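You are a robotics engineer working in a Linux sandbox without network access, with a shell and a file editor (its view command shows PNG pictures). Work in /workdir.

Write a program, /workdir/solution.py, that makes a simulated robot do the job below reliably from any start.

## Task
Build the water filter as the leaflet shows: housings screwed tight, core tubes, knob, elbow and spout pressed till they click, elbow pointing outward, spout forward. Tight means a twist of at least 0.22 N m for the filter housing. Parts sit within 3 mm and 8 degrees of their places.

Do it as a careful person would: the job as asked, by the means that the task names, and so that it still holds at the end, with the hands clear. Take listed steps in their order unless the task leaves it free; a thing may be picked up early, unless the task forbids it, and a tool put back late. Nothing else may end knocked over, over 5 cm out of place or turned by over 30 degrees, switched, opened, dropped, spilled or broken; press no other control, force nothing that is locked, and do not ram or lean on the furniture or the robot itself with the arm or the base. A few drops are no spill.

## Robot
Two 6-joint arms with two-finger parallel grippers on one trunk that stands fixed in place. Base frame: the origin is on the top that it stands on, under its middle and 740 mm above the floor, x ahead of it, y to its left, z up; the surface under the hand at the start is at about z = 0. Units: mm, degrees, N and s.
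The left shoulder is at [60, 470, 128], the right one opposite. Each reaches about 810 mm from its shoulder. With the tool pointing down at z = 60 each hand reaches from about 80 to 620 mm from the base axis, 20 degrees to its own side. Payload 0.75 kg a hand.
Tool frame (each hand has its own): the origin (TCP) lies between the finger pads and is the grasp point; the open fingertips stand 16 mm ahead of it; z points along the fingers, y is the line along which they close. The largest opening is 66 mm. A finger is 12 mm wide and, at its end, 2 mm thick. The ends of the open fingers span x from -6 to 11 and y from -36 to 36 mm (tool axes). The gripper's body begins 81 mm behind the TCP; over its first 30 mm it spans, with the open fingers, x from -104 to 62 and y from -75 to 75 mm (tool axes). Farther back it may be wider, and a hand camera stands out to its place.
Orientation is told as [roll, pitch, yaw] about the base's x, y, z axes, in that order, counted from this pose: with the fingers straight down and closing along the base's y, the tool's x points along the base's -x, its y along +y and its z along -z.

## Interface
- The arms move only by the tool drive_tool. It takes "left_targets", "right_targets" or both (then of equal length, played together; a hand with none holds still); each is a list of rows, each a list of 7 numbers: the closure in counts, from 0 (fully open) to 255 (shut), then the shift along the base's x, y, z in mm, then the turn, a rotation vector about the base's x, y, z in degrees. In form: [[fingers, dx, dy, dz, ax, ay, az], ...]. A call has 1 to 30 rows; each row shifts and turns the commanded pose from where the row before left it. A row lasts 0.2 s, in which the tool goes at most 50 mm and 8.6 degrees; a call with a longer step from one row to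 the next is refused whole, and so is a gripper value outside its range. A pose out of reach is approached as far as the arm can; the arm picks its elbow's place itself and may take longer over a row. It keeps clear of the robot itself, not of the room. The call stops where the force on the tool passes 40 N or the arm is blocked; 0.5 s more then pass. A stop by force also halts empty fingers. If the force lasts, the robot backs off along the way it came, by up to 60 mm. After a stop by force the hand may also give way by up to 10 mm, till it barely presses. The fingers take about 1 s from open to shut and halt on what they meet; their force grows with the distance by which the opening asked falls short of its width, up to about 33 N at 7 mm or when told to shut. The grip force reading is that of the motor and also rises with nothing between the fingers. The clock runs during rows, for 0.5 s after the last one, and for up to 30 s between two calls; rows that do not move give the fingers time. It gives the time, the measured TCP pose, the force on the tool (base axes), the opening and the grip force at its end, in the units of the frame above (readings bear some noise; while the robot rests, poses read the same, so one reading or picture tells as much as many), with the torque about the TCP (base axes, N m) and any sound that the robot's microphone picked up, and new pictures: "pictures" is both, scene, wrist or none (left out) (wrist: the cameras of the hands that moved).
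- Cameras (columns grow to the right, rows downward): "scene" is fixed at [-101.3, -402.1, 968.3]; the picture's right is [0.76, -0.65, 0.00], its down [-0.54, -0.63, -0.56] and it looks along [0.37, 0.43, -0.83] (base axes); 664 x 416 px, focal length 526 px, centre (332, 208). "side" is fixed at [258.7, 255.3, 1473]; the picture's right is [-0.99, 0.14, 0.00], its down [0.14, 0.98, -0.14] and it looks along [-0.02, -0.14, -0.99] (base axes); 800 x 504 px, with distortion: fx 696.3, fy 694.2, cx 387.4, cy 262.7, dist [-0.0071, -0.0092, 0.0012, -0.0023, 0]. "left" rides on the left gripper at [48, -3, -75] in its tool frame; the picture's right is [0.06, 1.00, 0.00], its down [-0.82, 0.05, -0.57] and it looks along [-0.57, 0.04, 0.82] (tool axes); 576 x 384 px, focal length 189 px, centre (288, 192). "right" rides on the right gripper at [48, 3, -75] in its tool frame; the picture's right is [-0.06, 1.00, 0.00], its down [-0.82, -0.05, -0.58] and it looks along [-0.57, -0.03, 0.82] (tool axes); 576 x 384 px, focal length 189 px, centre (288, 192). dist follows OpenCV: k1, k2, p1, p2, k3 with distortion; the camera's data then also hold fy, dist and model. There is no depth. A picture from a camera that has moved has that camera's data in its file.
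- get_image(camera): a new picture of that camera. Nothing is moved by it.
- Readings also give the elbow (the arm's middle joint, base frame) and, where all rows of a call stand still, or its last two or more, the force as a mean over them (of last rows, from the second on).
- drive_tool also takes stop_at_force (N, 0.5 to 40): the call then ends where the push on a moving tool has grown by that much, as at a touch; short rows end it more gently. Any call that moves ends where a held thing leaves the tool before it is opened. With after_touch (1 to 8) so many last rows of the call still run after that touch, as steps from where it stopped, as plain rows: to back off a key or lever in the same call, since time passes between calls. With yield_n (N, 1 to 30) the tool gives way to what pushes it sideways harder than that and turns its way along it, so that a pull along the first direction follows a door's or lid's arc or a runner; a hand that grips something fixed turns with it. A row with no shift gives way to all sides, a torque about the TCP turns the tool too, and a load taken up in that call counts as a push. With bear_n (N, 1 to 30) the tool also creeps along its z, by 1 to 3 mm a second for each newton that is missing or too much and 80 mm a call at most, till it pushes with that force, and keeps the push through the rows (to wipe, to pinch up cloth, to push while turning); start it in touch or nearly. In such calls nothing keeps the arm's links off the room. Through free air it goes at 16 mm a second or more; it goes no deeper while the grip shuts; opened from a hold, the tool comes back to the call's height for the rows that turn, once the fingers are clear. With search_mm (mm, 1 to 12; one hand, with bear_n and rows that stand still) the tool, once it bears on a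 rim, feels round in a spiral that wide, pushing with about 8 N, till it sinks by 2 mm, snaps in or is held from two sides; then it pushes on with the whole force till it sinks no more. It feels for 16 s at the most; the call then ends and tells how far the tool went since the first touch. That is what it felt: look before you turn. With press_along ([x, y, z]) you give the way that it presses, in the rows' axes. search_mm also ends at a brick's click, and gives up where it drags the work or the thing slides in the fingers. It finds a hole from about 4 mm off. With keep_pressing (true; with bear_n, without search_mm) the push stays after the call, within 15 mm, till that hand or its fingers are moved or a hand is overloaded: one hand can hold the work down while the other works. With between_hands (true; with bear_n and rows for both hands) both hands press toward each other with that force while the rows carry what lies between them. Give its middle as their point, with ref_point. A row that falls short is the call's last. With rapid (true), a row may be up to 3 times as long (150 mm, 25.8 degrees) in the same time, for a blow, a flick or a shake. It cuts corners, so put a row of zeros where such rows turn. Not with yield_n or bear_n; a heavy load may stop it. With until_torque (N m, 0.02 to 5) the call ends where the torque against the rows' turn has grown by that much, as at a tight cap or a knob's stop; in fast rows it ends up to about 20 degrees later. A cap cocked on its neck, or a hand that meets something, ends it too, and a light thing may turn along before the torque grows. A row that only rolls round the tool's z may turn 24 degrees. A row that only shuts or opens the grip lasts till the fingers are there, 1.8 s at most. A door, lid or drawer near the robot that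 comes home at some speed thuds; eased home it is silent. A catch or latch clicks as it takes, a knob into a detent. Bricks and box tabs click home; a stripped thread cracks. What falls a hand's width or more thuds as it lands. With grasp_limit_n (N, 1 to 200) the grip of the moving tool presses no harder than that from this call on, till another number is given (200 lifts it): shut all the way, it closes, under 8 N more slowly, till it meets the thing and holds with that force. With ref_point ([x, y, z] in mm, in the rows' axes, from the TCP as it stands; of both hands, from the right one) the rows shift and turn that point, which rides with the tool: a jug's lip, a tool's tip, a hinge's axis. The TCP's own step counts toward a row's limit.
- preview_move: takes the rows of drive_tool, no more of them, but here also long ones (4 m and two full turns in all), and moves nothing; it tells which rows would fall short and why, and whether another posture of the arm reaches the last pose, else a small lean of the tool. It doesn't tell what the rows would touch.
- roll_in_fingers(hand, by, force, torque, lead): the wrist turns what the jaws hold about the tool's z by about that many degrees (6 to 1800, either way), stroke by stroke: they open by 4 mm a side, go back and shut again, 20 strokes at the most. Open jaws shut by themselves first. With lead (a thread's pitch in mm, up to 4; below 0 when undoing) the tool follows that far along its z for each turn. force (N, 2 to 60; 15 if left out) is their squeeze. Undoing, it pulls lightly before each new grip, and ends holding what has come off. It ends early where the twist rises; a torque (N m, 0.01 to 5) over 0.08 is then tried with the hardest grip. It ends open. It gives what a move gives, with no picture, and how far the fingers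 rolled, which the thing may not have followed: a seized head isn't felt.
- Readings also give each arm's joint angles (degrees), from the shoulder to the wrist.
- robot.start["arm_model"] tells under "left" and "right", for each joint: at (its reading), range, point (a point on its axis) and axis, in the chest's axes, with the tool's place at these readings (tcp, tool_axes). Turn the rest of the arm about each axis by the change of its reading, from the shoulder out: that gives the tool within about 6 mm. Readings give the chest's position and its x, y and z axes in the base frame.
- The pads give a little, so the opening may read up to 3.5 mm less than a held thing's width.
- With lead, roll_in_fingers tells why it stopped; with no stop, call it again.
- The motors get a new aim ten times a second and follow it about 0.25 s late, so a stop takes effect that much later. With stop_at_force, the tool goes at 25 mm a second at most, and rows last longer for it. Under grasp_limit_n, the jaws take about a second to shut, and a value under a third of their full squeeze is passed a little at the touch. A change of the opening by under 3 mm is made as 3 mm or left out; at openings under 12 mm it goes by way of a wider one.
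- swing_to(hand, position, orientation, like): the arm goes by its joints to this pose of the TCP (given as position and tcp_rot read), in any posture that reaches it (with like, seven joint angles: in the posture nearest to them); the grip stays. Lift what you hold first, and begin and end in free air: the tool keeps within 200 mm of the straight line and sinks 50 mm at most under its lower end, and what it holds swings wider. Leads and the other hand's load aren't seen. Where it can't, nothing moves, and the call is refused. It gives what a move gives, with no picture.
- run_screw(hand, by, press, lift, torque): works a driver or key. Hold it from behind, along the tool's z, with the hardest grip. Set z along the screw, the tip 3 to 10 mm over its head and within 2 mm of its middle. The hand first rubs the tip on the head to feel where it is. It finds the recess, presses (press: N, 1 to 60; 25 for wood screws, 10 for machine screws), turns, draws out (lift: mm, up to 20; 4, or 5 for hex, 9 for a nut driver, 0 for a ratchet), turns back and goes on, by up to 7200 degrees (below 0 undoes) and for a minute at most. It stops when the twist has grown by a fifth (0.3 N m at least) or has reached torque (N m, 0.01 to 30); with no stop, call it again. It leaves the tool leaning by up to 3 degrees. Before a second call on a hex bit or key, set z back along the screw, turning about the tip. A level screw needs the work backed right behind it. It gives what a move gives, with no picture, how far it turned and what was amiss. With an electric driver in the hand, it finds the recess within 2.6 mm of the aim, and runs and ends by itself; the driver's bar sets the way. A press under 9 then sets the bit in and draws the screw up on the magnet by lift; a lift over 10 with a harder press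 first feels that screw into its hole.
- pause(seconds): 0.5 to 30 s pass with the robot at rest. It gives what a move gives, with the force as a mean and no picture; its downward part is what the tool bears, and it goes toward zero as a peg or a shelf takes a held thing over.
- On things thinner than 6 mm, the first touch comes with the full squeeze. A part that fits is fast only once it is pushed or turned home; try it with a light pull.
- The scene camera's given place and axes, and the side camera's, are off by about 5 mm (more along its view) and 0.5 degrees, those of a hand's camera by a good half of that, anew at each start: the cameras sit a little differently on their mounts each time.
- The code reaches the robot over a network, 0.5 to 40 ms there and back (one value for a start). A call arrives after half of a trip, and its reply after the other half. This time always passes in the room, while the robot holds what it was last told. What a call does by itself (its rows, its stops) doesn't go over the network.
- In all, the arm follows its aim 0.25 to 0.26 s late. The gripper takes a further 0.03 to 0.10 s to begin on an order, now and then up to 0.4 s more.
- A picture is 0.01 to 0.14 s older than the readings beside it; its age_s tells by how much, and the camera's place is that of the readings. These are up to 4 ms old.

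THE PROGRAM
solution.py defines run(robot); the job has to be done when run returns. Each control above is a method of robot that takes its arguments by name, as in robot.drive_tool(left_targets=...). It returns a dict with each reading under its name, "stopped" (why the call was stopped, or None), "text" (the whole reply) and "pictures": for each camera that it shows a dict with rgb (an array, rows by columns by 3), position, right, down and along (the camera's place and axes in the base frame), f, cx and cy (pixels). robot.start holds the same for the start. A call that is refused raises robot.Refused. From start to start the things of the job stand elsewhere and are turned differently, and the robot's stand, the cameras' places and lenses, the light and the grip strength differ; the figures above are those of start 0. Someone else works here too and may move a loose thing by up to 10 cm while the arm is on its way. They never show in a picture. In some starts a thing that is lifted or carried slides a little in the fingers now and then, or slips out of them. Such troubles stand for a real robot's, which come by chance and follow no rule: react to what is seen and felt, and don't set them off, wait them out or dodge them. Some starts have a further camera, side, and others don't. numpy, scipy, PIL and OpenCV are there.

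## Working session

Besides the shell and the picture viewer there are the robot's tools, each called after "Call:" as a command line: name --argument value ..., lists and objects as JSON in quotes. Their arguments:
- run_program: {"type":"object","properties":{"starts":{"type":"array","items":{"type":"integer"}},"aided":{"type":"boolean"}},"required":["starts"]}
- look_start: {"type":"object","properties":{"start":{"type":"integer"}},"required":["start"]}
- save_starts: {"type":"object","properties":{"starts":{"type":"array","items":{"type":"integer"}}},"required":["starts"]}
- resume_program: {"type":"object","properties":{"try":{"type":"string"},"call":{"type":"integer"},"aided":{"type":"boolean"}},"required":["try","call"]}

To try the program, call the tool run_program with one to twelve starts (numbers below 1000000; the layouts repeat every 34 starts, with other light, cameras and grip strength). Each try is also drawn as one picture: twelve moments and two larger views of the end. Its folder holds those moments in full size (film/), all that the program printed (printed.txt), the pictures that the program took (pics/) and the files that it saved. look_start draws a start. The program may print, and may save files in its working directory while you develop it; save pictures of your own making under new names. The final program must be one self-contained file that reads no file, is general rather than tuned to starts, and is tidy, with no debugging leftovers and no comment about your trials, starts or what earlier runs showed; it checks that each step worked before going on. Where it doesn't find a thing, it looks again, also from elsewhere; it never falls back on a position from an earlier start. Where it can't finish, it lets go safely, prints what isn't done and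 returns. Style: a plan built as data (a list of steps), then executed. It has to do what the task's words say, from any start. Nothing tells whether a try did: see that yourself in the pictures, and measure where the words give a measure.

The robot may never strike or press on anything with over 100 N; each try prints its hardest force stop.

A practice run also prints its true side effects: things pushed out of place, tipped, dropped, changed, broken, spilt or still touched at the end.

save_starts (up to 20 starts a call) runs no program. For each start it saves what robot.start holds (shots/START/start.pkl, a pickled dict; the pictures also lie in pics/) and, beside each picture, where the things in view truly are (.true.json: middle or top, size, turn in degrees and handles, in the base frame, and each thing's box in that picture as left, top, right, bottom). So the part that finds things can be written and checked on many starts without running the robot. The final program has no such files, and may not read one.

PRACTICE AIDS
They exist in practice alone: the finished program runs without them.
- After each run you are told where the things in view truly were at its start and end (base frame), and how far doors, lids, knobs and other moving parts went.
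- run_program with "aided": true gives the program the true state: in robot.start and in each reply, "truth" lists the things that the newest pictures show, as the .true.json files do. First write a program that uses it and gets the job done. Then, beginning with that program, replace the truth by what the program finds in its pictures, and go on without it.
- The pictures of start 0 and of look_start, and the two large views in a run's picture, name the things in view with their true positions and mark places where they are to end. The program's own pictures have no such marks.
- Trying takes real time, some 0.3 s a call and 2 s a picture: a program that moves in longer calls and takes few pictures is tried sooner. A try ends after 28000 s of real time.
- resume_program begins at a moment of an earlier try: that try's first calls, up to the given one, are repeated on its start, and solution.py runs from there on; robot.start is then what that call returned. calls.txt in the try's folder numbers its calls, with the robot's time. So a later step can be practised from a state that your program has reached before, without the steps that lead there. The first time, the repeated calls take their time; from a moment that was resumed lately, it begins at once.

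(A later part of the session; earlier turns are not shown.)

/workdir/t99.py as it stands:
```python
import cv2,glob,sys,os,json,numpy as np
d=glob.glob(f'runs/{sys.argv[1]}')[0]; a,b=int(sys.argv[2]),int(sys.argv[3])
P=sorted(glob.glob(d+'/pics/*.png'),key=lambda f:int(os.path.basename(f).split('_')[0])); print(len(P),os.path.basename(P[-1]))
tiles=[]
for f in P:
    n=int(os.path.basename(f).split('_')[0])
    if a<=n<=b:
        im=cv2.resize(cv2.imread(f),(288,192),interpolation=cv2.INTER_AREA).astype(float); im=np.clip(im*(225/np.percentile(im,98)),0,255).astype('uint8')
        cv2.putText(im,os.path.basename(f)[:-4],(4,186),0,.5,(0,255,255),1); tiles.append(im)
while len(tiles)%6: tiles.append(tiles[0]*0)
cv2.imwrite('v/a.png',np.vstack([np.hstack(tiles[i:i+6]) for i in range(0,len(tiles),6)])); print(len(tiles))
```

View /workdir/v/a.png

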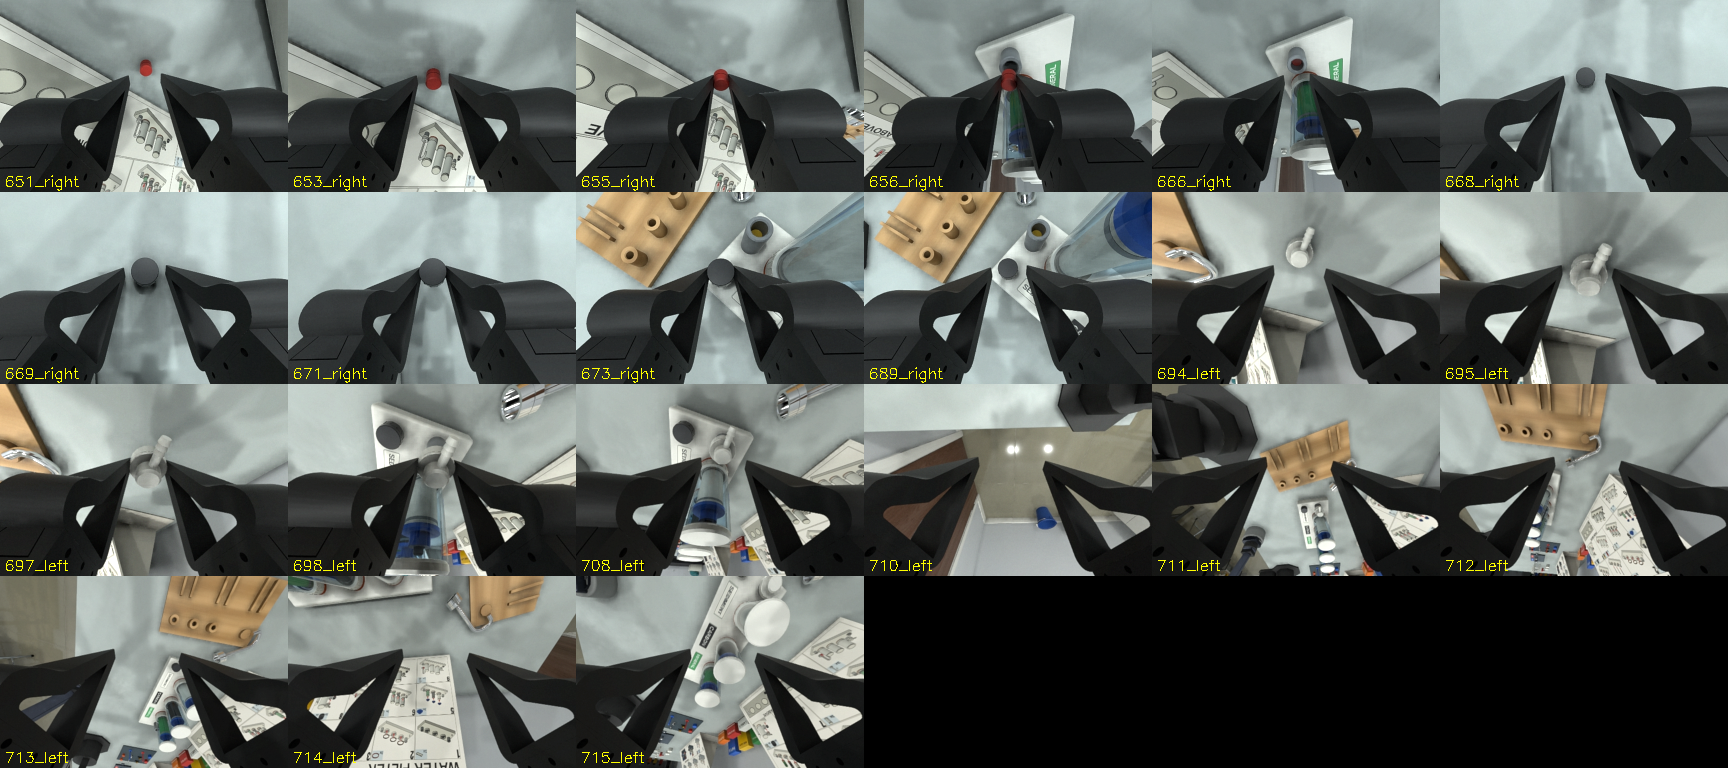

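```bash
cd /workdir && python t99.py 042_start204 716 780; sed -n 720,790p runs/042_start204/calls.txt | tr '\n' ';'
```

```text
338 946_left.png
42
720 1529.8 s drive_tool;721 1532.7 s drive_tool;722 1535.1 s drive_tool;723 1539.2 s drive_tool;724 1543.0 s drive_tool;725 1545.0 s drive_tool;726 1547.5 s drive_tool;727 1550.3 s drive_tool;728 1552.8 s drive_tool;729 1557.2 s drive_tool;730 1557.2 s get_image;731 1557.2 s get_image;732 1563.7 s drive_tool;733 1568.0 s drive_tool;734 1575.2 s drive_tool;735 1576.3 s drive_tool;736 1583.1 s drive_tool;737 1587.6 s drive_tool;738 1588.9 s drive_tool;739 1590.4 s drive_tool;740 1591.1 s swing_to;741 1594.1 s drive_tool;742 1599.6 s drive_tool;743 1601.8 s drive_tool;744 1604.6 s drive_tool;745 1607.5 s drive_tool;746 1609.9 s drive_tool;747 1614.0 s drive_tool;748 1617.8 s drive_tool;749 1619.9 s drive_tool;750 1622.5 s drive_tool;751 1625.4 s drive_tool;752 1627.8 s drive_tool;753 1632.2 s drive_tool;754 1632.2 s get_image;755 1632.2 s get_image;756 1638.1 s drive_tool;757 1642.5 s drive_tool;758 1649.5 s drive_tool;759 1650.7 s drive_tool;760 1657.2 s drive_tool;761 1661.6 s drive_tool;762 1665.5 s drive_tool;763 1669.1 s drive_tool;764 1675.2 s drive_tool;765 1678.4 s drive_tool;766 1682.9 s drive_tool;767 1687.3 s drive_tool;768 1688.9 s drive_tool;769 1689.6 s swing_to;770 1696.1 s drive_tool;771 1702.1 s drive_tool;772 1703.8 s drive_tool;773 1706.6 s drive_tool;774 1709.4 s drive_tool;775 1711.7 s drive_tool;776 1716.0 s drive_tool;777 1719.9 s drive_tool;778 1721.7 s drive_tool;779 1724.2 s drive_tool;780 1726.8 s drive_tool;781 1728.9 s drive_tool;782 1733.3 s drive_tool;783 1733.3 s get_image;784 1733.3 s get_image;785 1738.9 s drive_tool;786 1743.3 s drive_tool;787 1750.3 s drive_tool;788 1751.5 s drive_tool;789 1758.0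 s drive_tool;790 1762.6 s drive_tool;
```

View /workdir/v/a.png

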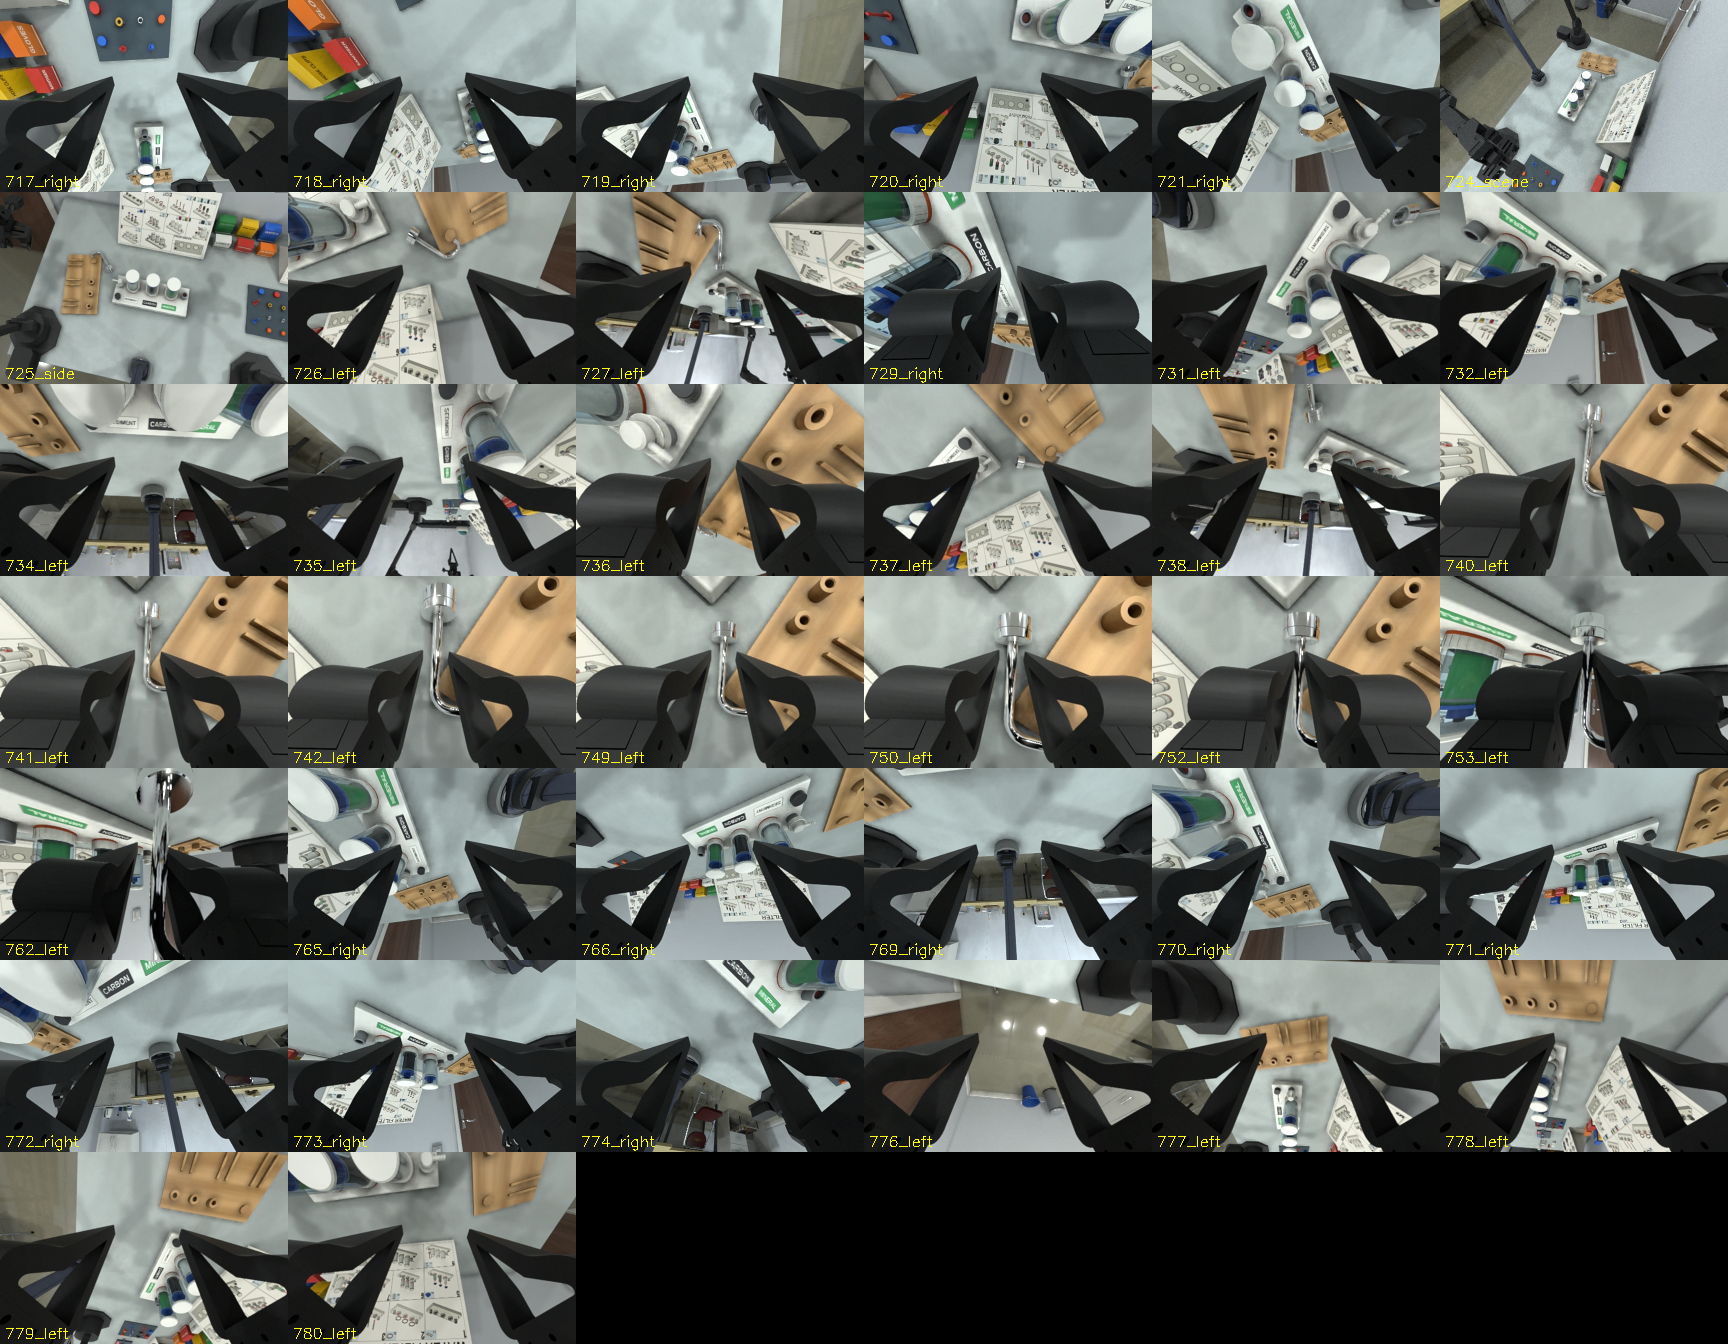

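```bash
cd /workdir && python - <<'E'
import cv2,numpy as np,json
t=[]
for n in ('750_left','752_left','753_left','762_left'):
    im=cv2.imread(f'runs/042_start204/pics/{n}.png').astype(float); im=np.clip(im*(235/np.percentile(im,97)),0,255).astype('uint8')
    im=cv2.resize(im,None,fx=1.4,fy=1.4,interpolation=cv2.INTER_CUBIC); cv2.putText(im,n,(4,20),0,.7,(0,255,255),2); t.append(im)
    print(n,open(f'runs/042_start204/pics/{n}.json').read())
cv2.imwrite('v/a.png',np.vstack([np.hstack(t[:2]),np.hstack(t[2:])]))
E
sed -n 275,450p src/job.py
```

```text
750_left {"position": [415.1, 248.1, 110.3], "right": [-0.7272, 0.6857, -0.03], "down": [0.6843, 0.7277, 0.0481], "along": [0.0548, 0.0145, -0.9984], "f": 188.6, "cx": 288.0, "cy": 192.0, "age_s": 0.033}
752_left {"position": [415.1, 248.1, 142.6], "right": [-0.7279, 0.6853, -0.0256], "down": [0.6839, 0.7281, 0.0477], "along": [0.0513, 0.0172, -0.9985], "f": 188.6, "cx": 288.0, "cy": 192.0, "age_s": 0.047}
753_left {"position": [115.6, -70.9, 84.3], "right": [-0.7353, 0.6661, -0.1251], "down": [0.0318, 0.2183, 0.9754], "along": [0.6769, 0.7133, -0.1817], "f": 188.6, "cx": 288.0, "cy": 192.0, "age_s": 0.026}
762_left {"position": [92.3, -86.3, 98.5], "right": [-0.6987, 0.7134, -0.0533], "down": [0.0213, 0.0953, 0.9953], "along": [0.7151, 0.6943, -0.0817], "f": 188.6, "cx": 288.0, "cy": 192.0, "age_s": 0.032}
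    def put_down(self, arm, rest):
        """Put the held part on the table, in a pose in which it rests."""
        part, turning = arm.part, self.best_turn(arm, at(0, 0, 3 + self.finger_room(arm, rest)) @ rest, TAKE_RISE)
        if turning is None:
            raise Failure(f"the {part.name} sits badly in the fingers")
        rest = rest @ turning
        arm.shunned.append(rest @ inv(arm.carried))
        self.go(arm, at(0, 0, 20 + self.finger_room(arm, rest)) @ rest @ inv(arm.carried), picture=True)
        self.see_held(arm, self.view(arm.hand, arm.reply))
        level = at(0, 0, self.finger_room(arm, rest)) @ rest @ inv(arm.carried)
        self.check_reach(arm, level)
        arm.follow(arm.line(at(0, 0, 2) @ level, 6), free=False)
        arm.sink(at(0, 0, -5) @ level, apply(arm.carried, (0, 0, 0) if rest[2, 2] > 0.9 else part.centre))
        trace("stood", difference(arm.T @ arm.carried, rest))  # dbg
        arm.shunned.pop()
        self.let_go(arm)
        part.T = at(*difference(part.T, rest)[:2]) @ rest
        if not (part.kind.tall and rest[2, 2] > 0.9) and self.confirm(self.view(arm.hand, arm.reply), part, 8) is None:
            self.lose(part, part.T[:3, 3])

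    def put_aside(self, arm):
        """Put the held part on whatever free spot suits the hand best; askew, if it can't be put as it rests."""
        part, options = arm.part, []
        part.T = arm.T @ arm.carried
        askew = [part.T] + [hand_pose((0, 0, 0), 0, tilt) @ arm.carried for tilt in (0, -30, 30)]
        rests = [(5 * (rest[2, 2] < 0.9), rest) for rest in part.kind.rests]
        for T in askew:
            middle, bottom = apply(T, part.centre), lowest(part, T)
            rests.append((30 + 2 * (middle[2] - bottom), at(*-middle[:2], -bottom) @ T))
        for price, rest in rests:
            rolls = TURNS if part.kind.round and price == 5 else TURNS[:1]
            spots = self.free_spots(part, 0.85 * part.reach if price else part.solids[0].radius, 6)
            for spot, roll in itertools.product(spots, rolls):
                tools = at(0, 0, 3 + self.finger_room(arm, rest @ roll)) @ spot @ TURNS @ rest @ roll @ inv(arm.carried)
                costs = pose_costs(arm, tools, release_opening(arm.grip), TAKE_RISE, self.standing())
                options.append((costs.min() + price, price, spot @ TURNS[costs.argmin()] @ rest @ roll))
        if not options:
            raise Failure(f"there is no room to put the {part.name} down")
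        _, price, rest = min(options, key=lambda option: option[0])
        self.put_down(arm, rest)
        if price > 5 and part in self.parts:
            self.lose(part, apply(rest, part.centre))

    def let_go(self, arm):
        """Open the fingers and draw them off, with a picture of what they leave."""
        arm.relax()
        q, T, part, arm.part = arm.q, arm.T, arm.part, None
        part.T = T @ arm.carried
        arm.fingers(release_opening(arm.grip))
        trace("opened", difference(arm.T, T)[:3])  # dbg
        arm.follow(arm.line(backed_off(T, part, 22), 12, T), picture=True, start=q)


# ---------------------------------------------------------------- fitting the parts

TRIES, INWARD = 7, 0.4
BEND, BEND_AHEAD = Grip(117, 9.0, 9, STEEP[:9]), 30.0
SCREW_GRIP, STROKE, RUN_DOWN, NEARLY_DOWN, LATE_TURN = 148.0, 240.0, 1020.0, 1060.0, 1400.0
TIGHT, MOST_TWIST, MOST_STROKES, STRETCHED = 0.45, 0.8, 14, 60.0
DABS = [(1.6, bearing) for bearing in (90, -90, 0, 180)] + [(2.8, bearing) for bearing in (90, -90, 30, 210, 150, -30)]
CHECK_LOOKS = [(0, -25, 200, -12), (60, 20, 200, -5), (-60, 20, 200, -5)]


class Job(Handler):
    """Fits the parts to the base, and checks each."""

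    def __init__(self, robot):
        super().__init__(robot)
        self.fitted, self.fast, self.spans = {}, set(), []

    def see_base(self, view):
        """The base's pose as an arm's camera shows it from where that arm is."""
        arm = view.arm
        held = [arm.part.moved(arm.T @ arm.carried)] if arm.part else []
        others, guess = self.things([self.base]) + held, self.base
        for wide in (False, True):
            if wide:
                shifts = np.arange(-20, 21, 2.0)
                guess = guess.moved(sweep([view], guess, others, spread(guess.T, shifts, shifts, np.arange(-8, 8.1, 1.0))))
            T, agreed, count = fit([view], guess, others, (4, 4, 2, 0.5, 0.5, 1.5), widths=(7, 4, 2.5, 1.5, 1.5))
            trace("base", int(agreed), count, difference(T, self.base.T))  # dbg
            if count < 30:
                return self.base.T
            if agreed > (0.4 if wide and np.linalg.norm(difference(T, self.base.T)[:3]) < 5 else 0.55) * count:
                self.move(self.base, at(*T[:2, 3]) @ spun(heading(T[:3, 0])))
                return T
        self.find_again(arm, self.base)
        raise Failure("the base was not where it had been")

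    def look_and_align(self, arm, step, pressed=False):
        """From the hand's last picture: the tool pose that has the held part upright over its place, at height 0.
        A tube's tip blends with the socket behind it, so only a plain slide of a tube counts."""
        view, known = self.view(arm.hand, arm.reply), arm.carried
        if not self.see_held(arm, view, pressed) and step.kind == "tube" and not pressed and not arm.grip.lying:
            arm.carried = known
        seen, held = self.see_base(view), arm.T @ arm.carried
        facing = heading(held[:3, 0]) if arm.part.kind.round else heading(seen[:3, 0]) + step.pointing
        place = at(*apply(seen, (*step.place, step.rim)) - step.rim * EZ) @ spun(facing)
        return place @ at(*-INWARD * unit(arm.pinch * (1, 1, 0)) * bool(arm.grip.aside)) @ inv(arm.carried)

    def fitting_turn(self, arm, step):
        return self.best_turn(arm, self.base.T @ step.pose(step.free + 3), step.top - step.free + 10)

    def enter(self, arm, step, level):
        """Lower the held part onto or into its place, feeling for it if need be: by rubbing, or by dabbing round it
        with a tube, which easily swings in the fingers. Returns the tool pose for height 0 with which it went in."""
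        tip, floor, middle = arm.carried[:3, 3], max(step.rim - 6.5, step.free - 0.8), level
        for height in sorted({step.top, step.rim}, reverse=True):
            arm.follow(arm.line(at(0, 0, height + 3.5) @ level, 10), free=height == step.top)
            arm.settle(at(0, 0, height + 3) @ level, tip, across=0.7 if height == step.rim else 1.2, tries=4)
        height = floor + arm.sink(at(0, 0, floor) @ level, tip)
        caught = min(step.inside, max(step.free + 1, step.rim - 3))
        rubs = [(2.5, floor + 1.3 if step.fasten == "click" else caught), (4.5, caught)]
        rubs = rubs if np.isfinite(step.inside) else [(2.0, caught)]
        rubs, dabs = (rubs[:not arm.grip.lying], DABS) if step.kind == "tube" else (rubs, ())
        for reach, above in rubs:
            if height > above:
                arm.rub(tip, reach)
                trace("rubbed", reach, difference(arm.T, level, tip))  # dbg
                height = floor + arm.sink(at(0, 0, floor) @ level, tip)
        for reach, bearing in dabs:
            if height > caught:
                level = at(*reach * turn(EZ, heading(middle[:3, 1]) + bearing) @ EX) @ middle
                arm.follow(arm.line(at(0, 0, step.rim + 3.5) @ level, 10), free=False)
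                arm.settle(at(0, 0, step.rim + 3) @ level, tip, across=0.7, tries=3)
                height = floor + arm.sink(at(0, 0, floor) @ level, tip)
                trace("dabbed", reach, bearing, difference(arm.T, middle, tip))  # dbg
        trace("enter", step.kind, difference(arm.T, level, tip))  # dbg
        if height > step.inside and step.fasten != "screw":
            raise Failure(f"the {step.kind} did not go into its place")
        if step.free < floor - 1:
            arm.follow(arm.line(at(0, 0, step.free) @ level, 8), free=False)
            if arm.sink(at(0, 0, step.free - 0.8) @ level, tip) > 4 and step.kind == "tube":
                raise Failure("the tube is stuck short of its seat")
        return level

    def press(self, arm, step, level, point, least, most):
        """Press a part down, harder whenever it does not move, until it clicks or should be home. Returns its height."""
        force, height = least, difference(arm.T, level, point)[2]
        while force <= most and "snap" not in arm.heard and height > step.seat - (3.5 if step.fasten == "click" else 0):
            try:
                arm.push(at(0, 0, max(height - 1, step.seat - 1)) @ level, -force * EZ, point)
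            except Interrupted:
                force = np.inf
            before, height = height, difference(arm.T, level, point)[2]
            trace("pressed", force, difference(arm.T, level, point), arm.reply[arm.hand + "_contact_force"], arm.heard)  # dbg
            force += 4 * (before - height < 1.2)
        if "snap" in arm.heard:
            self.fast.add(step.what)
        return height

    def press_held(self, arm, step, level):
        """Press the held part home, ever harder, as long as it stays upright over its place."""
        for least, most in ((6, 6), (10, 14), (18, 26)):
            height = self.press(arm, step, level, arm.carried[:3, 3], least, most)
            if step.what in self.fast:
                return
            if most > 6 or height > step.free + 1:
                arm.play([], picture=True, still=1)
                level = self.look_and_align(arm, step, pressed=True)
                off = difference(arm.T, level, arm.carried[:3, 3])
                trace("unclicked", off)  # dbg
                if np.hypot(*off[:2]) > 2.5 or np.hypot(*off[3:5]) > 7 or off[2] > step.rim - 2:
                    raise Failure(f"the {step.kind} does not go on straight")
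        if off[2] > step.free + 2.5:
            raise Failure(f"the {step.kind} does not go on")

    def hover(self, step, part, height, tools, opening, rise, price=0.0):
        """Bring a hand over a part that stands in its place at some height, for the easiest of some tool poses in its frame.
        Returns the arm, which pose it is, and where the hand's camera says that pose would be with the part at height 0."""
        part.T = self.base.T @ step.pose(height)
        costs = np.array([price + pose_costs(arm, part.T @ tools, opening, rise, self.standing([part]), presses=True)
                          for arm in self.arms])
        if not np.isfinite(costs.min()):
            raise Failure(f"no hand can press the {step.kind}")
        arm, best = self.arms[costs.min(1).argmin()], costs.min(0).argmin()
```

View /workdir/v/a.png

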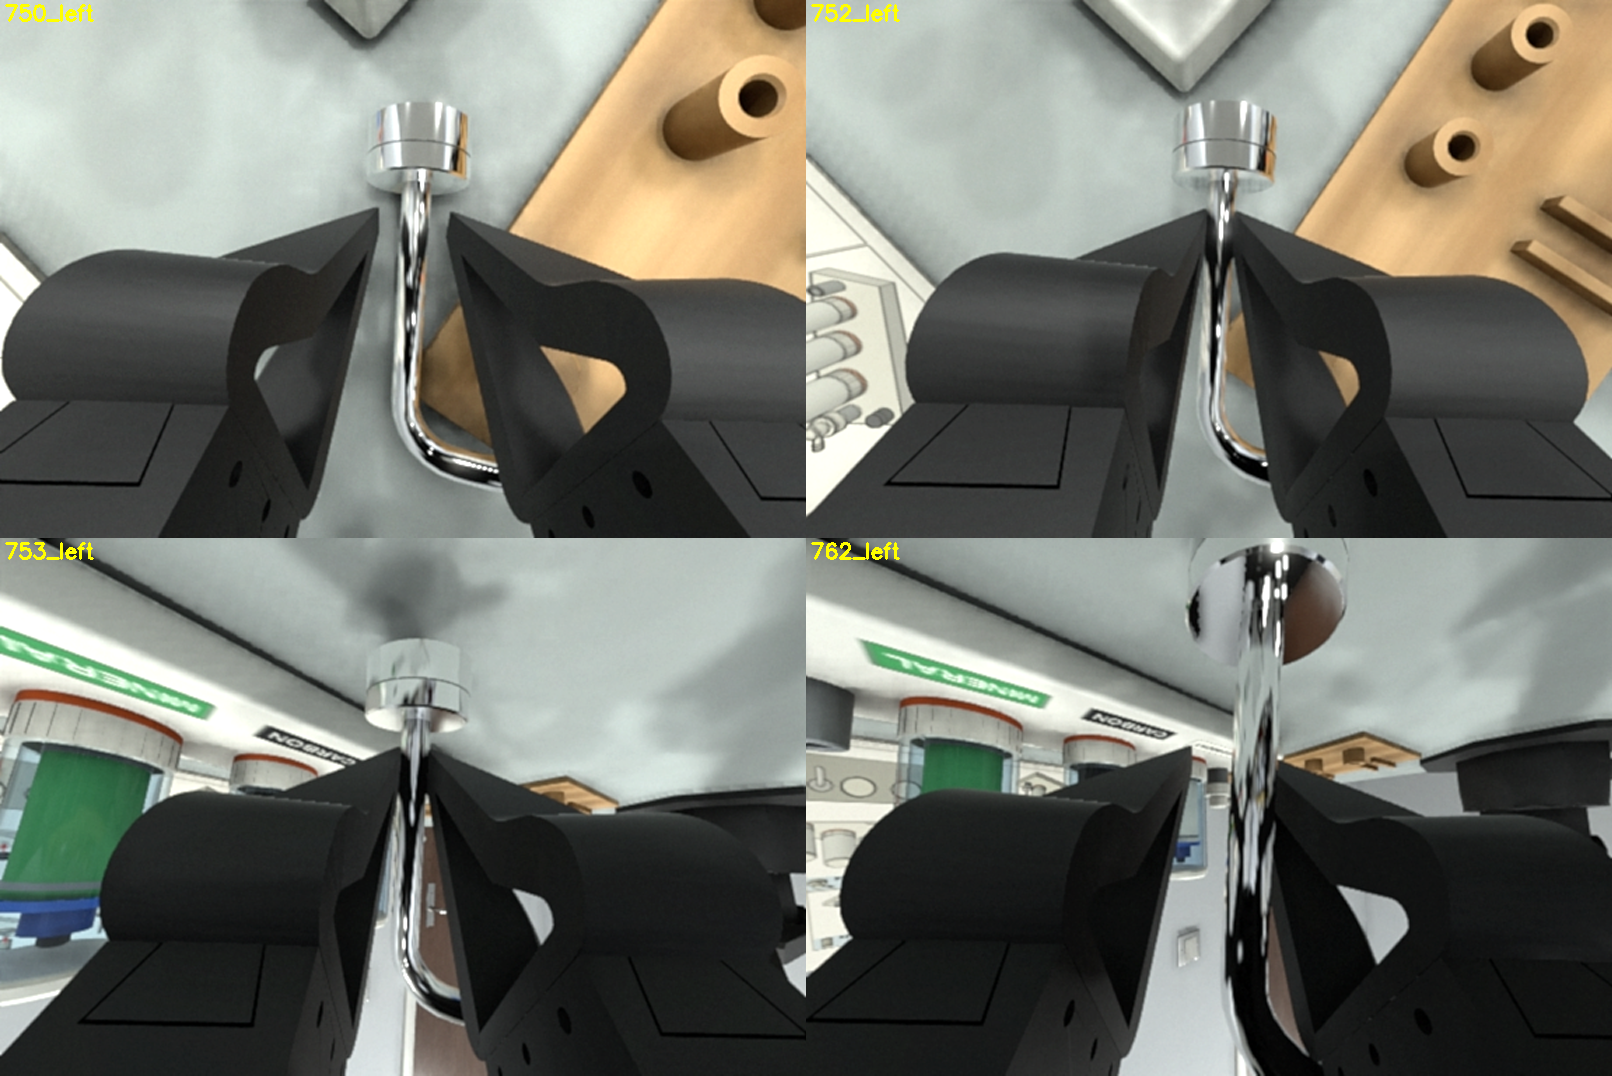

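```bash
cd /workdir && ls -d runs/*_start{0,34,68,102,136,170,204} 2>/dev/null | tr '\n' ' '; python - <<'E'
import cv2,numpy as np,glob
t=[]
for f in sorted(glob.glob('runs/042_start204/film/*.png'))[:9]:
    im=cv2.imread(f)[80:200,270:450].astype(float); im=np.clip(im*(235/np.percentile(im,99)),0,255).astype('uint8')
    im=cv2.resize(im,None,fx=3,fy=3,interpolation=cv2.INTER_CUBIC); cv2.putText(im,f.split('/')[-1],(4,20),0,.7,(0,0,255),2); t.append(im)
cv2.imwrite('v/a.png',np.vstack([np.hstack(t[i:i+3]) for i in (0,3,6)]))
E
cat src/dev.py | head -150
```

```text
runs/003_start0 runs/004_start0 runs/006_start0 runs/008_start0 runs/009_start0 runs/010_start0 runs/011_start0 runs/012_start0 runs/013_start0 runs/014_start0 runs/015_start0 runs/016_start0 runs/017_start0 runs/019_start0 runs/024_start0 runs/028_start68 runs/031_start102 runs/034_start136 runs/038_start170 runs/039_start170 runs/040_start170 runs/041_start102 runs/042_start204 

import pickle, time, traceback
np.set_printoptions(precision=2, suppress=True, linewidth=220)
_T = {'lines': [], 'n': 0, 't0': time.time(), 'echo': False, 'cpu': time.process_time()}
def trace(*a):
    s = f"[{_T['n']}] " + ' '.join(f'{x:.2f}' if isinstance(x, (float, np.floating)) else str(x) for x in a)
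    _T['lines'].append(s)
    if _T['echo']: print(s)
_T['snaps'] = []
def wrap(degrees): return (degrees + 180.0) % 360.0 - 180.0
def keep(tag, j, arm, **k):
    _T['snaps'].append(dict(tag=tag, n=_T['n'], hand=arm.hand, offset=[a.offset.copy() for a in j.arms], mount=[a.mount.copy() for a in j.arms], white=dict(j.white),
          reply=[{k: v for k, v in a.reply.items() if k not in ('pictures', 'text')} for a in j.arms], base=j.base.T.copy(), rack=j.rack.T.copy(), leaflet=j.leaflet.T.copy(),
          parts=[(p.name, p.T.copy(), p.seat) for p in j.parts], held=None if arm.part is None else (j.parts.index(arm.part), arm.grip.__dict__, arm.pinch, arm.carried), **k))
def _skipping(job, to_do):
    step = to_do[0]
    trace("STEP", step.what); _T['job'] = job
    try: job.perform(step)
    except Failure as trouble:
        print("NOT DONE", step.what, trouble); trace("NOT DONE", step.what, trouble); job.leave(); _T['bad'] = _T.get('bad', 0) + 1
        if _T['bad'] > 2: to_do[1:] = []
    to_do.pop(0); return True
Job.skipping = _skipping
class Rec:
    def __init__(s, robot):
        s.robot = robot; s.start = robot.start; s.Refused = robot.Refused; s.log = [('start', {}, s.strip(robot.start), time.time())]
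    def strip(s, r):
        r = dict(r)
        if r.get('pictures'): r['pictures'] = {c: {k: v for k, v in p.items() if k != 'rgb'} for c, p in r['pictures'].items()}
        return r
    def __getattr__(s, n):
        f = getattr(s.robot, n)
        def g(**k):
            _T['n'] += 1
            try: r = f(**k)
            except s.Refused as e:
                s.log.append((n, k, {'refused': str(e)}, time.time())); raise
            s.log.append((n, k, s.strip(r), time.time())); return r
        return g
    def save(s):
        pickle.dump(s.log, open('log.pkl', 'wb')); pickle.dump(_T['snaps'], open('snaps.pkl', 'wb')); open('trace.txt', 'w').write('\n'.join(_T['lines']) + '\n')
_plain_run = globals().get('run')
def main(robot): _plain_run(robot); measure_turn(_T["job"], "spout")
def tell_truth(robot):
    if 'truth' not in robot.start: return
    seen = {}
    for cam in robot.start['pictures']:
        t = robot.get_image(camera=cam)['truth']
        for x in (t['things'] if isinstance(t, dict) else t):
            if isinstance(x, dict) and any(k in x.get('name', '') for k in ('base', 'spout', 'elbow', 'knob')): seen[x['name']] = (x['centre'][2], x['yaw'], x['tilt'])
    print('TRUTH', seen)
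def run(robot):
    rec = Rec(robot)
    try: main(rec)
    except Exception: print(traceback.format_exc()[-900:]); trace(traceback.format_exc())
    finally:
        print('calls', _T['n'], 'real', int(time.time() - _T['t0']), 'cpu', int(time.process_time() - _T['cpu'])); rec.save()
def measure_turn(job, what):
    part = job.fitted.get(what); out = []
    if part is None: return
    try:
        for view in job.close_looks(apply(part.T, (15, 0, 115)), 160, 2):
            keep("final", job, view.arm, part=job.parts.index(part))
            T = job.see_base(view) @ part.seat
            bend, others = Body('b', part.solids[2:]), job.things([part]) + [Body('s', part.solids[:2], T)]
            sc, U = max((examine([view], bend.moved(T @ spun(y)), others, (0.7, 0.7, 0.5, 0.2, 0.2, 6)) for y in range(-24, 25, 6)), key=lambda o: o[0])
            out.append(f"{wrap(heading(U[:3, 0]) - heading(T[:3, 0])):.1f} ({sc:.2f})")
    except (Failure, Interrupted) as e: out.append(str(e))
    print('TURN', what, *out); job.leave()
```

View /workdir/v/a.png

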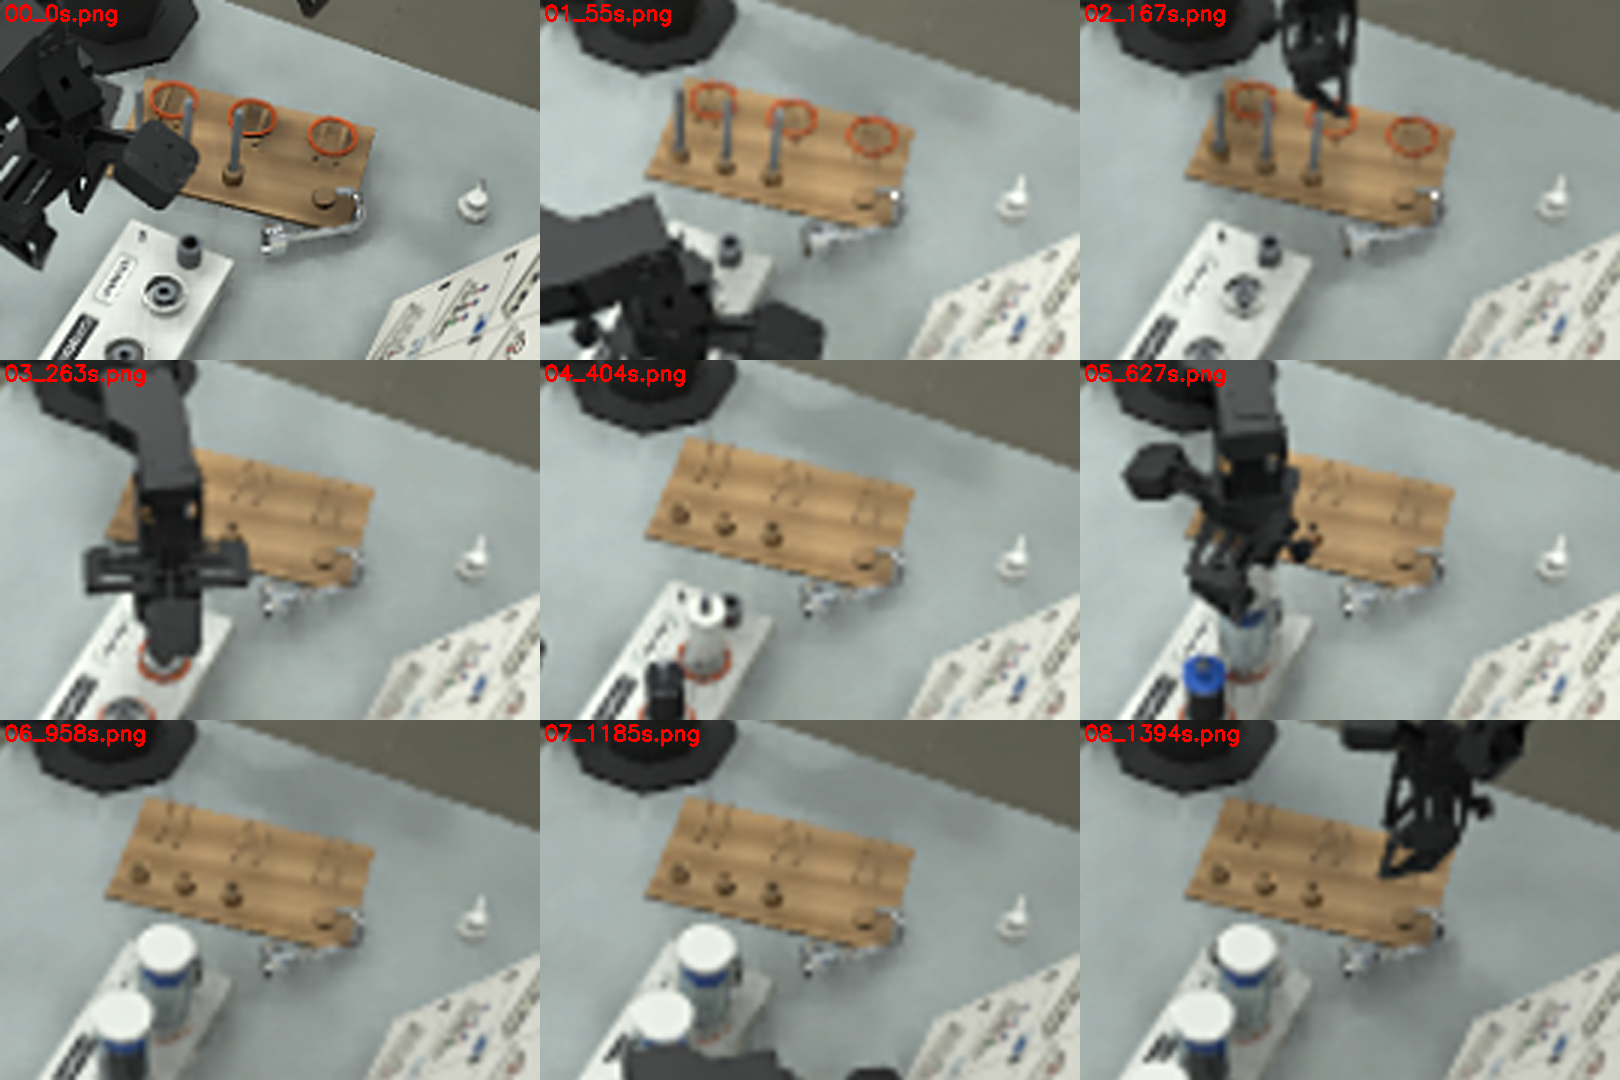

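```bash
cd /workdir && for r in 028_start68 031_start102 034_start136 040_start170 039_start170; do echo "== $r"; awk '/STEP spout/{f=1} f' runs/$r/trace.txt | grep -E "choose|gripped|held|stood|opened|TROUBLE|see_turn|discover|confirm" | cut -c1-230 | head -40; done
```

```text
== 028_start68
[777] choose spout left 14.68 40 60 18 [380.52 218.9   19.32] [  0.   0.   1. 165. 120.   0.]
[778] confirm spout 0.60 [-0.34  0.34  0.2   0.05 -0.05  1.24] [0.6 0.6] 
[779] confirm spout 0.54 [ 0.26 -0.15  0.42  0.12 -0.1  -0.21] [0.54 0.54] 
[780] gripped 8.80 25.80 [ 1.11 -0.57  1.52  0.07 -0.02 -0.2 ]
[781] held spout 8.80  0.52 [ 0.07  0.18  0.23  0.23 -0.13 -0.4 ] 0.63 [ 1.09 -0.13 -3.62 -0.08 -5.92  0.13]
[783] held spout 8.80 SLID 0.35 [ 0.07  0.5  -0.35  0.    0.16 -0.  ] 0.50 [-9.12  0.37  4.16  0.56 12.17 -1.26]
[783] TROUBLE spout the spout sits badly in the fingers
[787] held spout 8.80 SLID 0.38 [ 0.71  0.41  0.22 -0.11 -0.2   0.35] 0.51 [-8.84  0.6  -5.16 -0.23 -2.07  0.71]
[791] stood [-0.58 -0.55 -4.54  0.24  0.01  0.41]
[793] opened [-0.   0.1 -0.1]
[794] confirm spout 0.45 [ 0.68  4.23 -0.02  0.02  0.02  0.53] [0.45 0.4  0.32] 
[794] choose spout left 13.74 70 60 18 [119.88 206.72  18.5 ] [  0.   0.   1. 150. 165.   0.]
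[795] confirm spout 0.68 [-2.75 10.33  0.24 -0.04 -0.01  0.35] [0.68 0.41] 
[795] choose spout left 13.68 70 60 18 [116.81 216.92  18.5 ] [  0.   0.   1. 195. 165.   0.]
[796] confirm spout 0.67 [-0.07  0.06  0.   -0.02 -0.   -0.23] [0.67 0.67] 
[797] confirm spout 0.65 [ 0.34  0.82 -1.2   0.06 -0.01  0.38] [0.65 0.65] 
[798] gripped 8.80 25.50 [-0.   -0.51 -1.16  0.02  0.18  0.44]
[799] held spout 8.80  0.58 [-0.03  0.57  0.04  0.24  0.57 -0.42] 0.60 [-0.3   0.57 -0.03  0.28  1.17 -0.48]
[800] held spout 8.80  0.54 [-0.29 -0.52 -0.84 -0.09  0.49  0.16] 0.55 [-0.53 -0.47 -1.26 -0.11  1.26  0.21]
[804] stood [ 2.33  0.26 -0.27  0.21 -0.99 -0.04]
[806] opened [ 0.09 -0.    0.  ]
[808] see_turn 0.76 0.34 -0.98 [-2.   -1.95 -0.01]
[808] choose spout right 2.18 11 30 21 [197.4 165.2   0. ] None
[810] confirm spout 0.66 [-2.31  0.53  0.04 -0.    0.1  -0.  ] [0.66 0.62] 
[811] confirm spout 0.74 [-0.18  0.71  0.88 -0.21  0.45 -0.  ] [0.74 0.73] 
[813] gripped 33.60 25.90 [-1.   -0.83  0.44 -0.55  0.61  0.66]
[814] held spout 33.60  0.65 [ 0.19 -0.   -0.64  0.38  0.42 -0.23] 0.62 [ 0.76 -0.08 -0.94 -0.21 -1.64  0.11]
[815] held spout 33.60  0.64 [ 0.78 -0.16 -0.87  0.3   0.4  -0.18] 0.68 [ 0.64 -0.2   0.02 -0.   -1.8   0.  ]
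[824] opened [0.1 0.  0.1]
== 031_start102
[670] choose spout left 13.85 55 45 6 [381.37 219.71  19.44] [  0.   0.   1. 135. -30.   0.]
[671] confirm spout 0.54 [ 0.2   0.94 -1.13 -1.25  0.92  0.77] [0.54 0.52] leans
[672] confirm spout 0.58 [-0.17 -0.06 -1.37 -0.13 -0.34 -0.05] [0.58 0.58] leans
[673] gripped 8.80 26.50 [ 2.07  1.1   2.71 -0.22 -0.72  0.24]
[674] held spout 8.80  0.60 [ 0.24 -0.16  0.46  0.19 -0.2  -0.19] 0.62 [ 0.33 -0.13  0.61  0.22 -0.41 -0.22]
[676] held spout 8.80  0.46 [ 1.69  0.41  0.76 -0.19  0.86  0.19] 0.43 [ 0.4  -0.08  5.47 -0.25  4.05  0.27]
[681] stood [-0.26 -1.22  0.23 -0.19  0.27 -0.5 ]
[683] opened [ 0.1  -0.19  0.4 ]
[686] see_turn 0.69 0.26 -164.99 [  6.07 -36.47  -0.08]
[686] choose spout right 4.22 11 30 20 [135.44 -30.9    0.  ] None
[687] confirm spout 0.62 [ 0.26  1.44 -0.14  0.11  0.44  0.  ] [0.62 0.59] 
[688] confirm spout 0.79 [-1.63 -0.81  0.82  0.37 -0.41 -0.  ] [0.79 0.71] 
[690] gripped 34.20 26.60 [-0.21 -1.11 -1.17  0.17 -0.18 -0.13]
[691] held spout 34.20  0.70 [ 1.13 -0.01 -1.22  0.13  0.92 -0.07] 0.70 [ 1.51  0.02 -1.95  0.1   1.88 -0.06]
[693] held spout 34.20  0.66 [ 0.2  -0.18 -0.24  0.03  0.26 -0.02] 0.69 [ 0.29 -0.13 -0.39 -0.05  1.03  0.03]
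[703] opened [ 0.21 -0.2  -0.09]
== 034_start136
[689] choose spout left 14.67 40 60 9 [381.21 219.91  18.77] [  0.   0.   1. 165. 105.   0.]
[690] confirm spout 0.64 [-0.27  0.11 -2.98 -1.4   0.9   0.62] [0.64 0.64] leans
[691] confirm spout 0.61 [ 0.18  0.2  -1.9  -0.28 -0.52 -0.08] [0.61 0.61] leans
[693] gripped 8.90 23.60 [ 0.62 -0.91  0.1  -0.55 -0.71  1.05]
[694] held spout 8.90  0.54 [-0.31  0.12 -0.18  0.25 -0.01 -0.43] 0.55 [-0.51  0.1  -0.43  0.32  1.3  -0.54]
[696] held spout 8.90  0.54 [-0.4  -0.1  -0.91 -0.1   0.9   0.17] 0.57 [-0.41 -0.1  -0.59 -0.1   1.79  0.18]
[700] stood [ 0.51 -2.35  0.48 -0.64  0.    0.38]
[702] opened [-0.46  0.51 -0.32]
[704] see_turn 0.66 0.41 -119.02 [ 27.05 -28.35  -0.  ]
[704] choose spout right 6.80 11 30 1 [165.49 102.66   0.  ] [  0.   0.   1. 165.  75.   0.]
[706] confirm spout 0.46 [-1.32 -0.07  0.2   0.29 -0.03 -0.  ] [0.46 0.46 0.4 ] 
[707] confirm spout 0.63 [ 1.15  0.52  1.65  0.16  0.1  -0.  ] [0.63 0.61] 
[710] gripped 34.00 24.00 [-0.36  0.3   0.21 -0.03  0.34  0.07]
[711] held spout 34.00  0.51 [ 0.1  -0.01 -0.17 -0.18  0.31  0.1 ] 0.54 [ -1.88   0.11 -10.37   0.    16.49   0.  ]
[712] held spout 34.00  0.63 [ 1.33 -0.16 -1.09 -0.   -0.3   0.  ] 0.63 [ 1.42 -0.15 -1.35  0.01 -0.4  -0.01]
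[715] stood [ 0.95  1.99  1.65  0.37 -0.13 -0.33]
[717] opened [0.48 0.22 0.02]
[720] see_turn 0.62 0.37 -10.64 [ 1.99 -3.1  -0.07]
[720] choose spout right 2.58 11 30 21 [166.35  77.03   0.  ] None
[724] confirm spout 0.60 [ 1.36 -1.02 -0.49 -0.3  -0.1   0.  ] [0.6  0.59] 
[725] confirm spout 0.60 [-0.37 -0.35  1.67  0.13 -0.    0.  ] [0.6  0.47] 
[726] gripped 33.80 23.80 [ 0.25 -2.29  1.37  0.16  0.33 -0.19]
[727] held spout 33.80  0.47 [ 0.33 -0.08 -0.18  0.39 -0.51 -0.23] 0.36 [-7.43 -0.11 -6.03 -0.41 25.44  0.38]
[729] held spout 33.80  0.57 [ 0.46 -0.01 -0.78  0.24 -0.   -0.13] 0.63 [ 1.25 -0.01 -4.63  0.09 -3.68 -0.04]
[735] opened [0.2  0.11 0.4 ]
== 040_start170
== 039_start170
```

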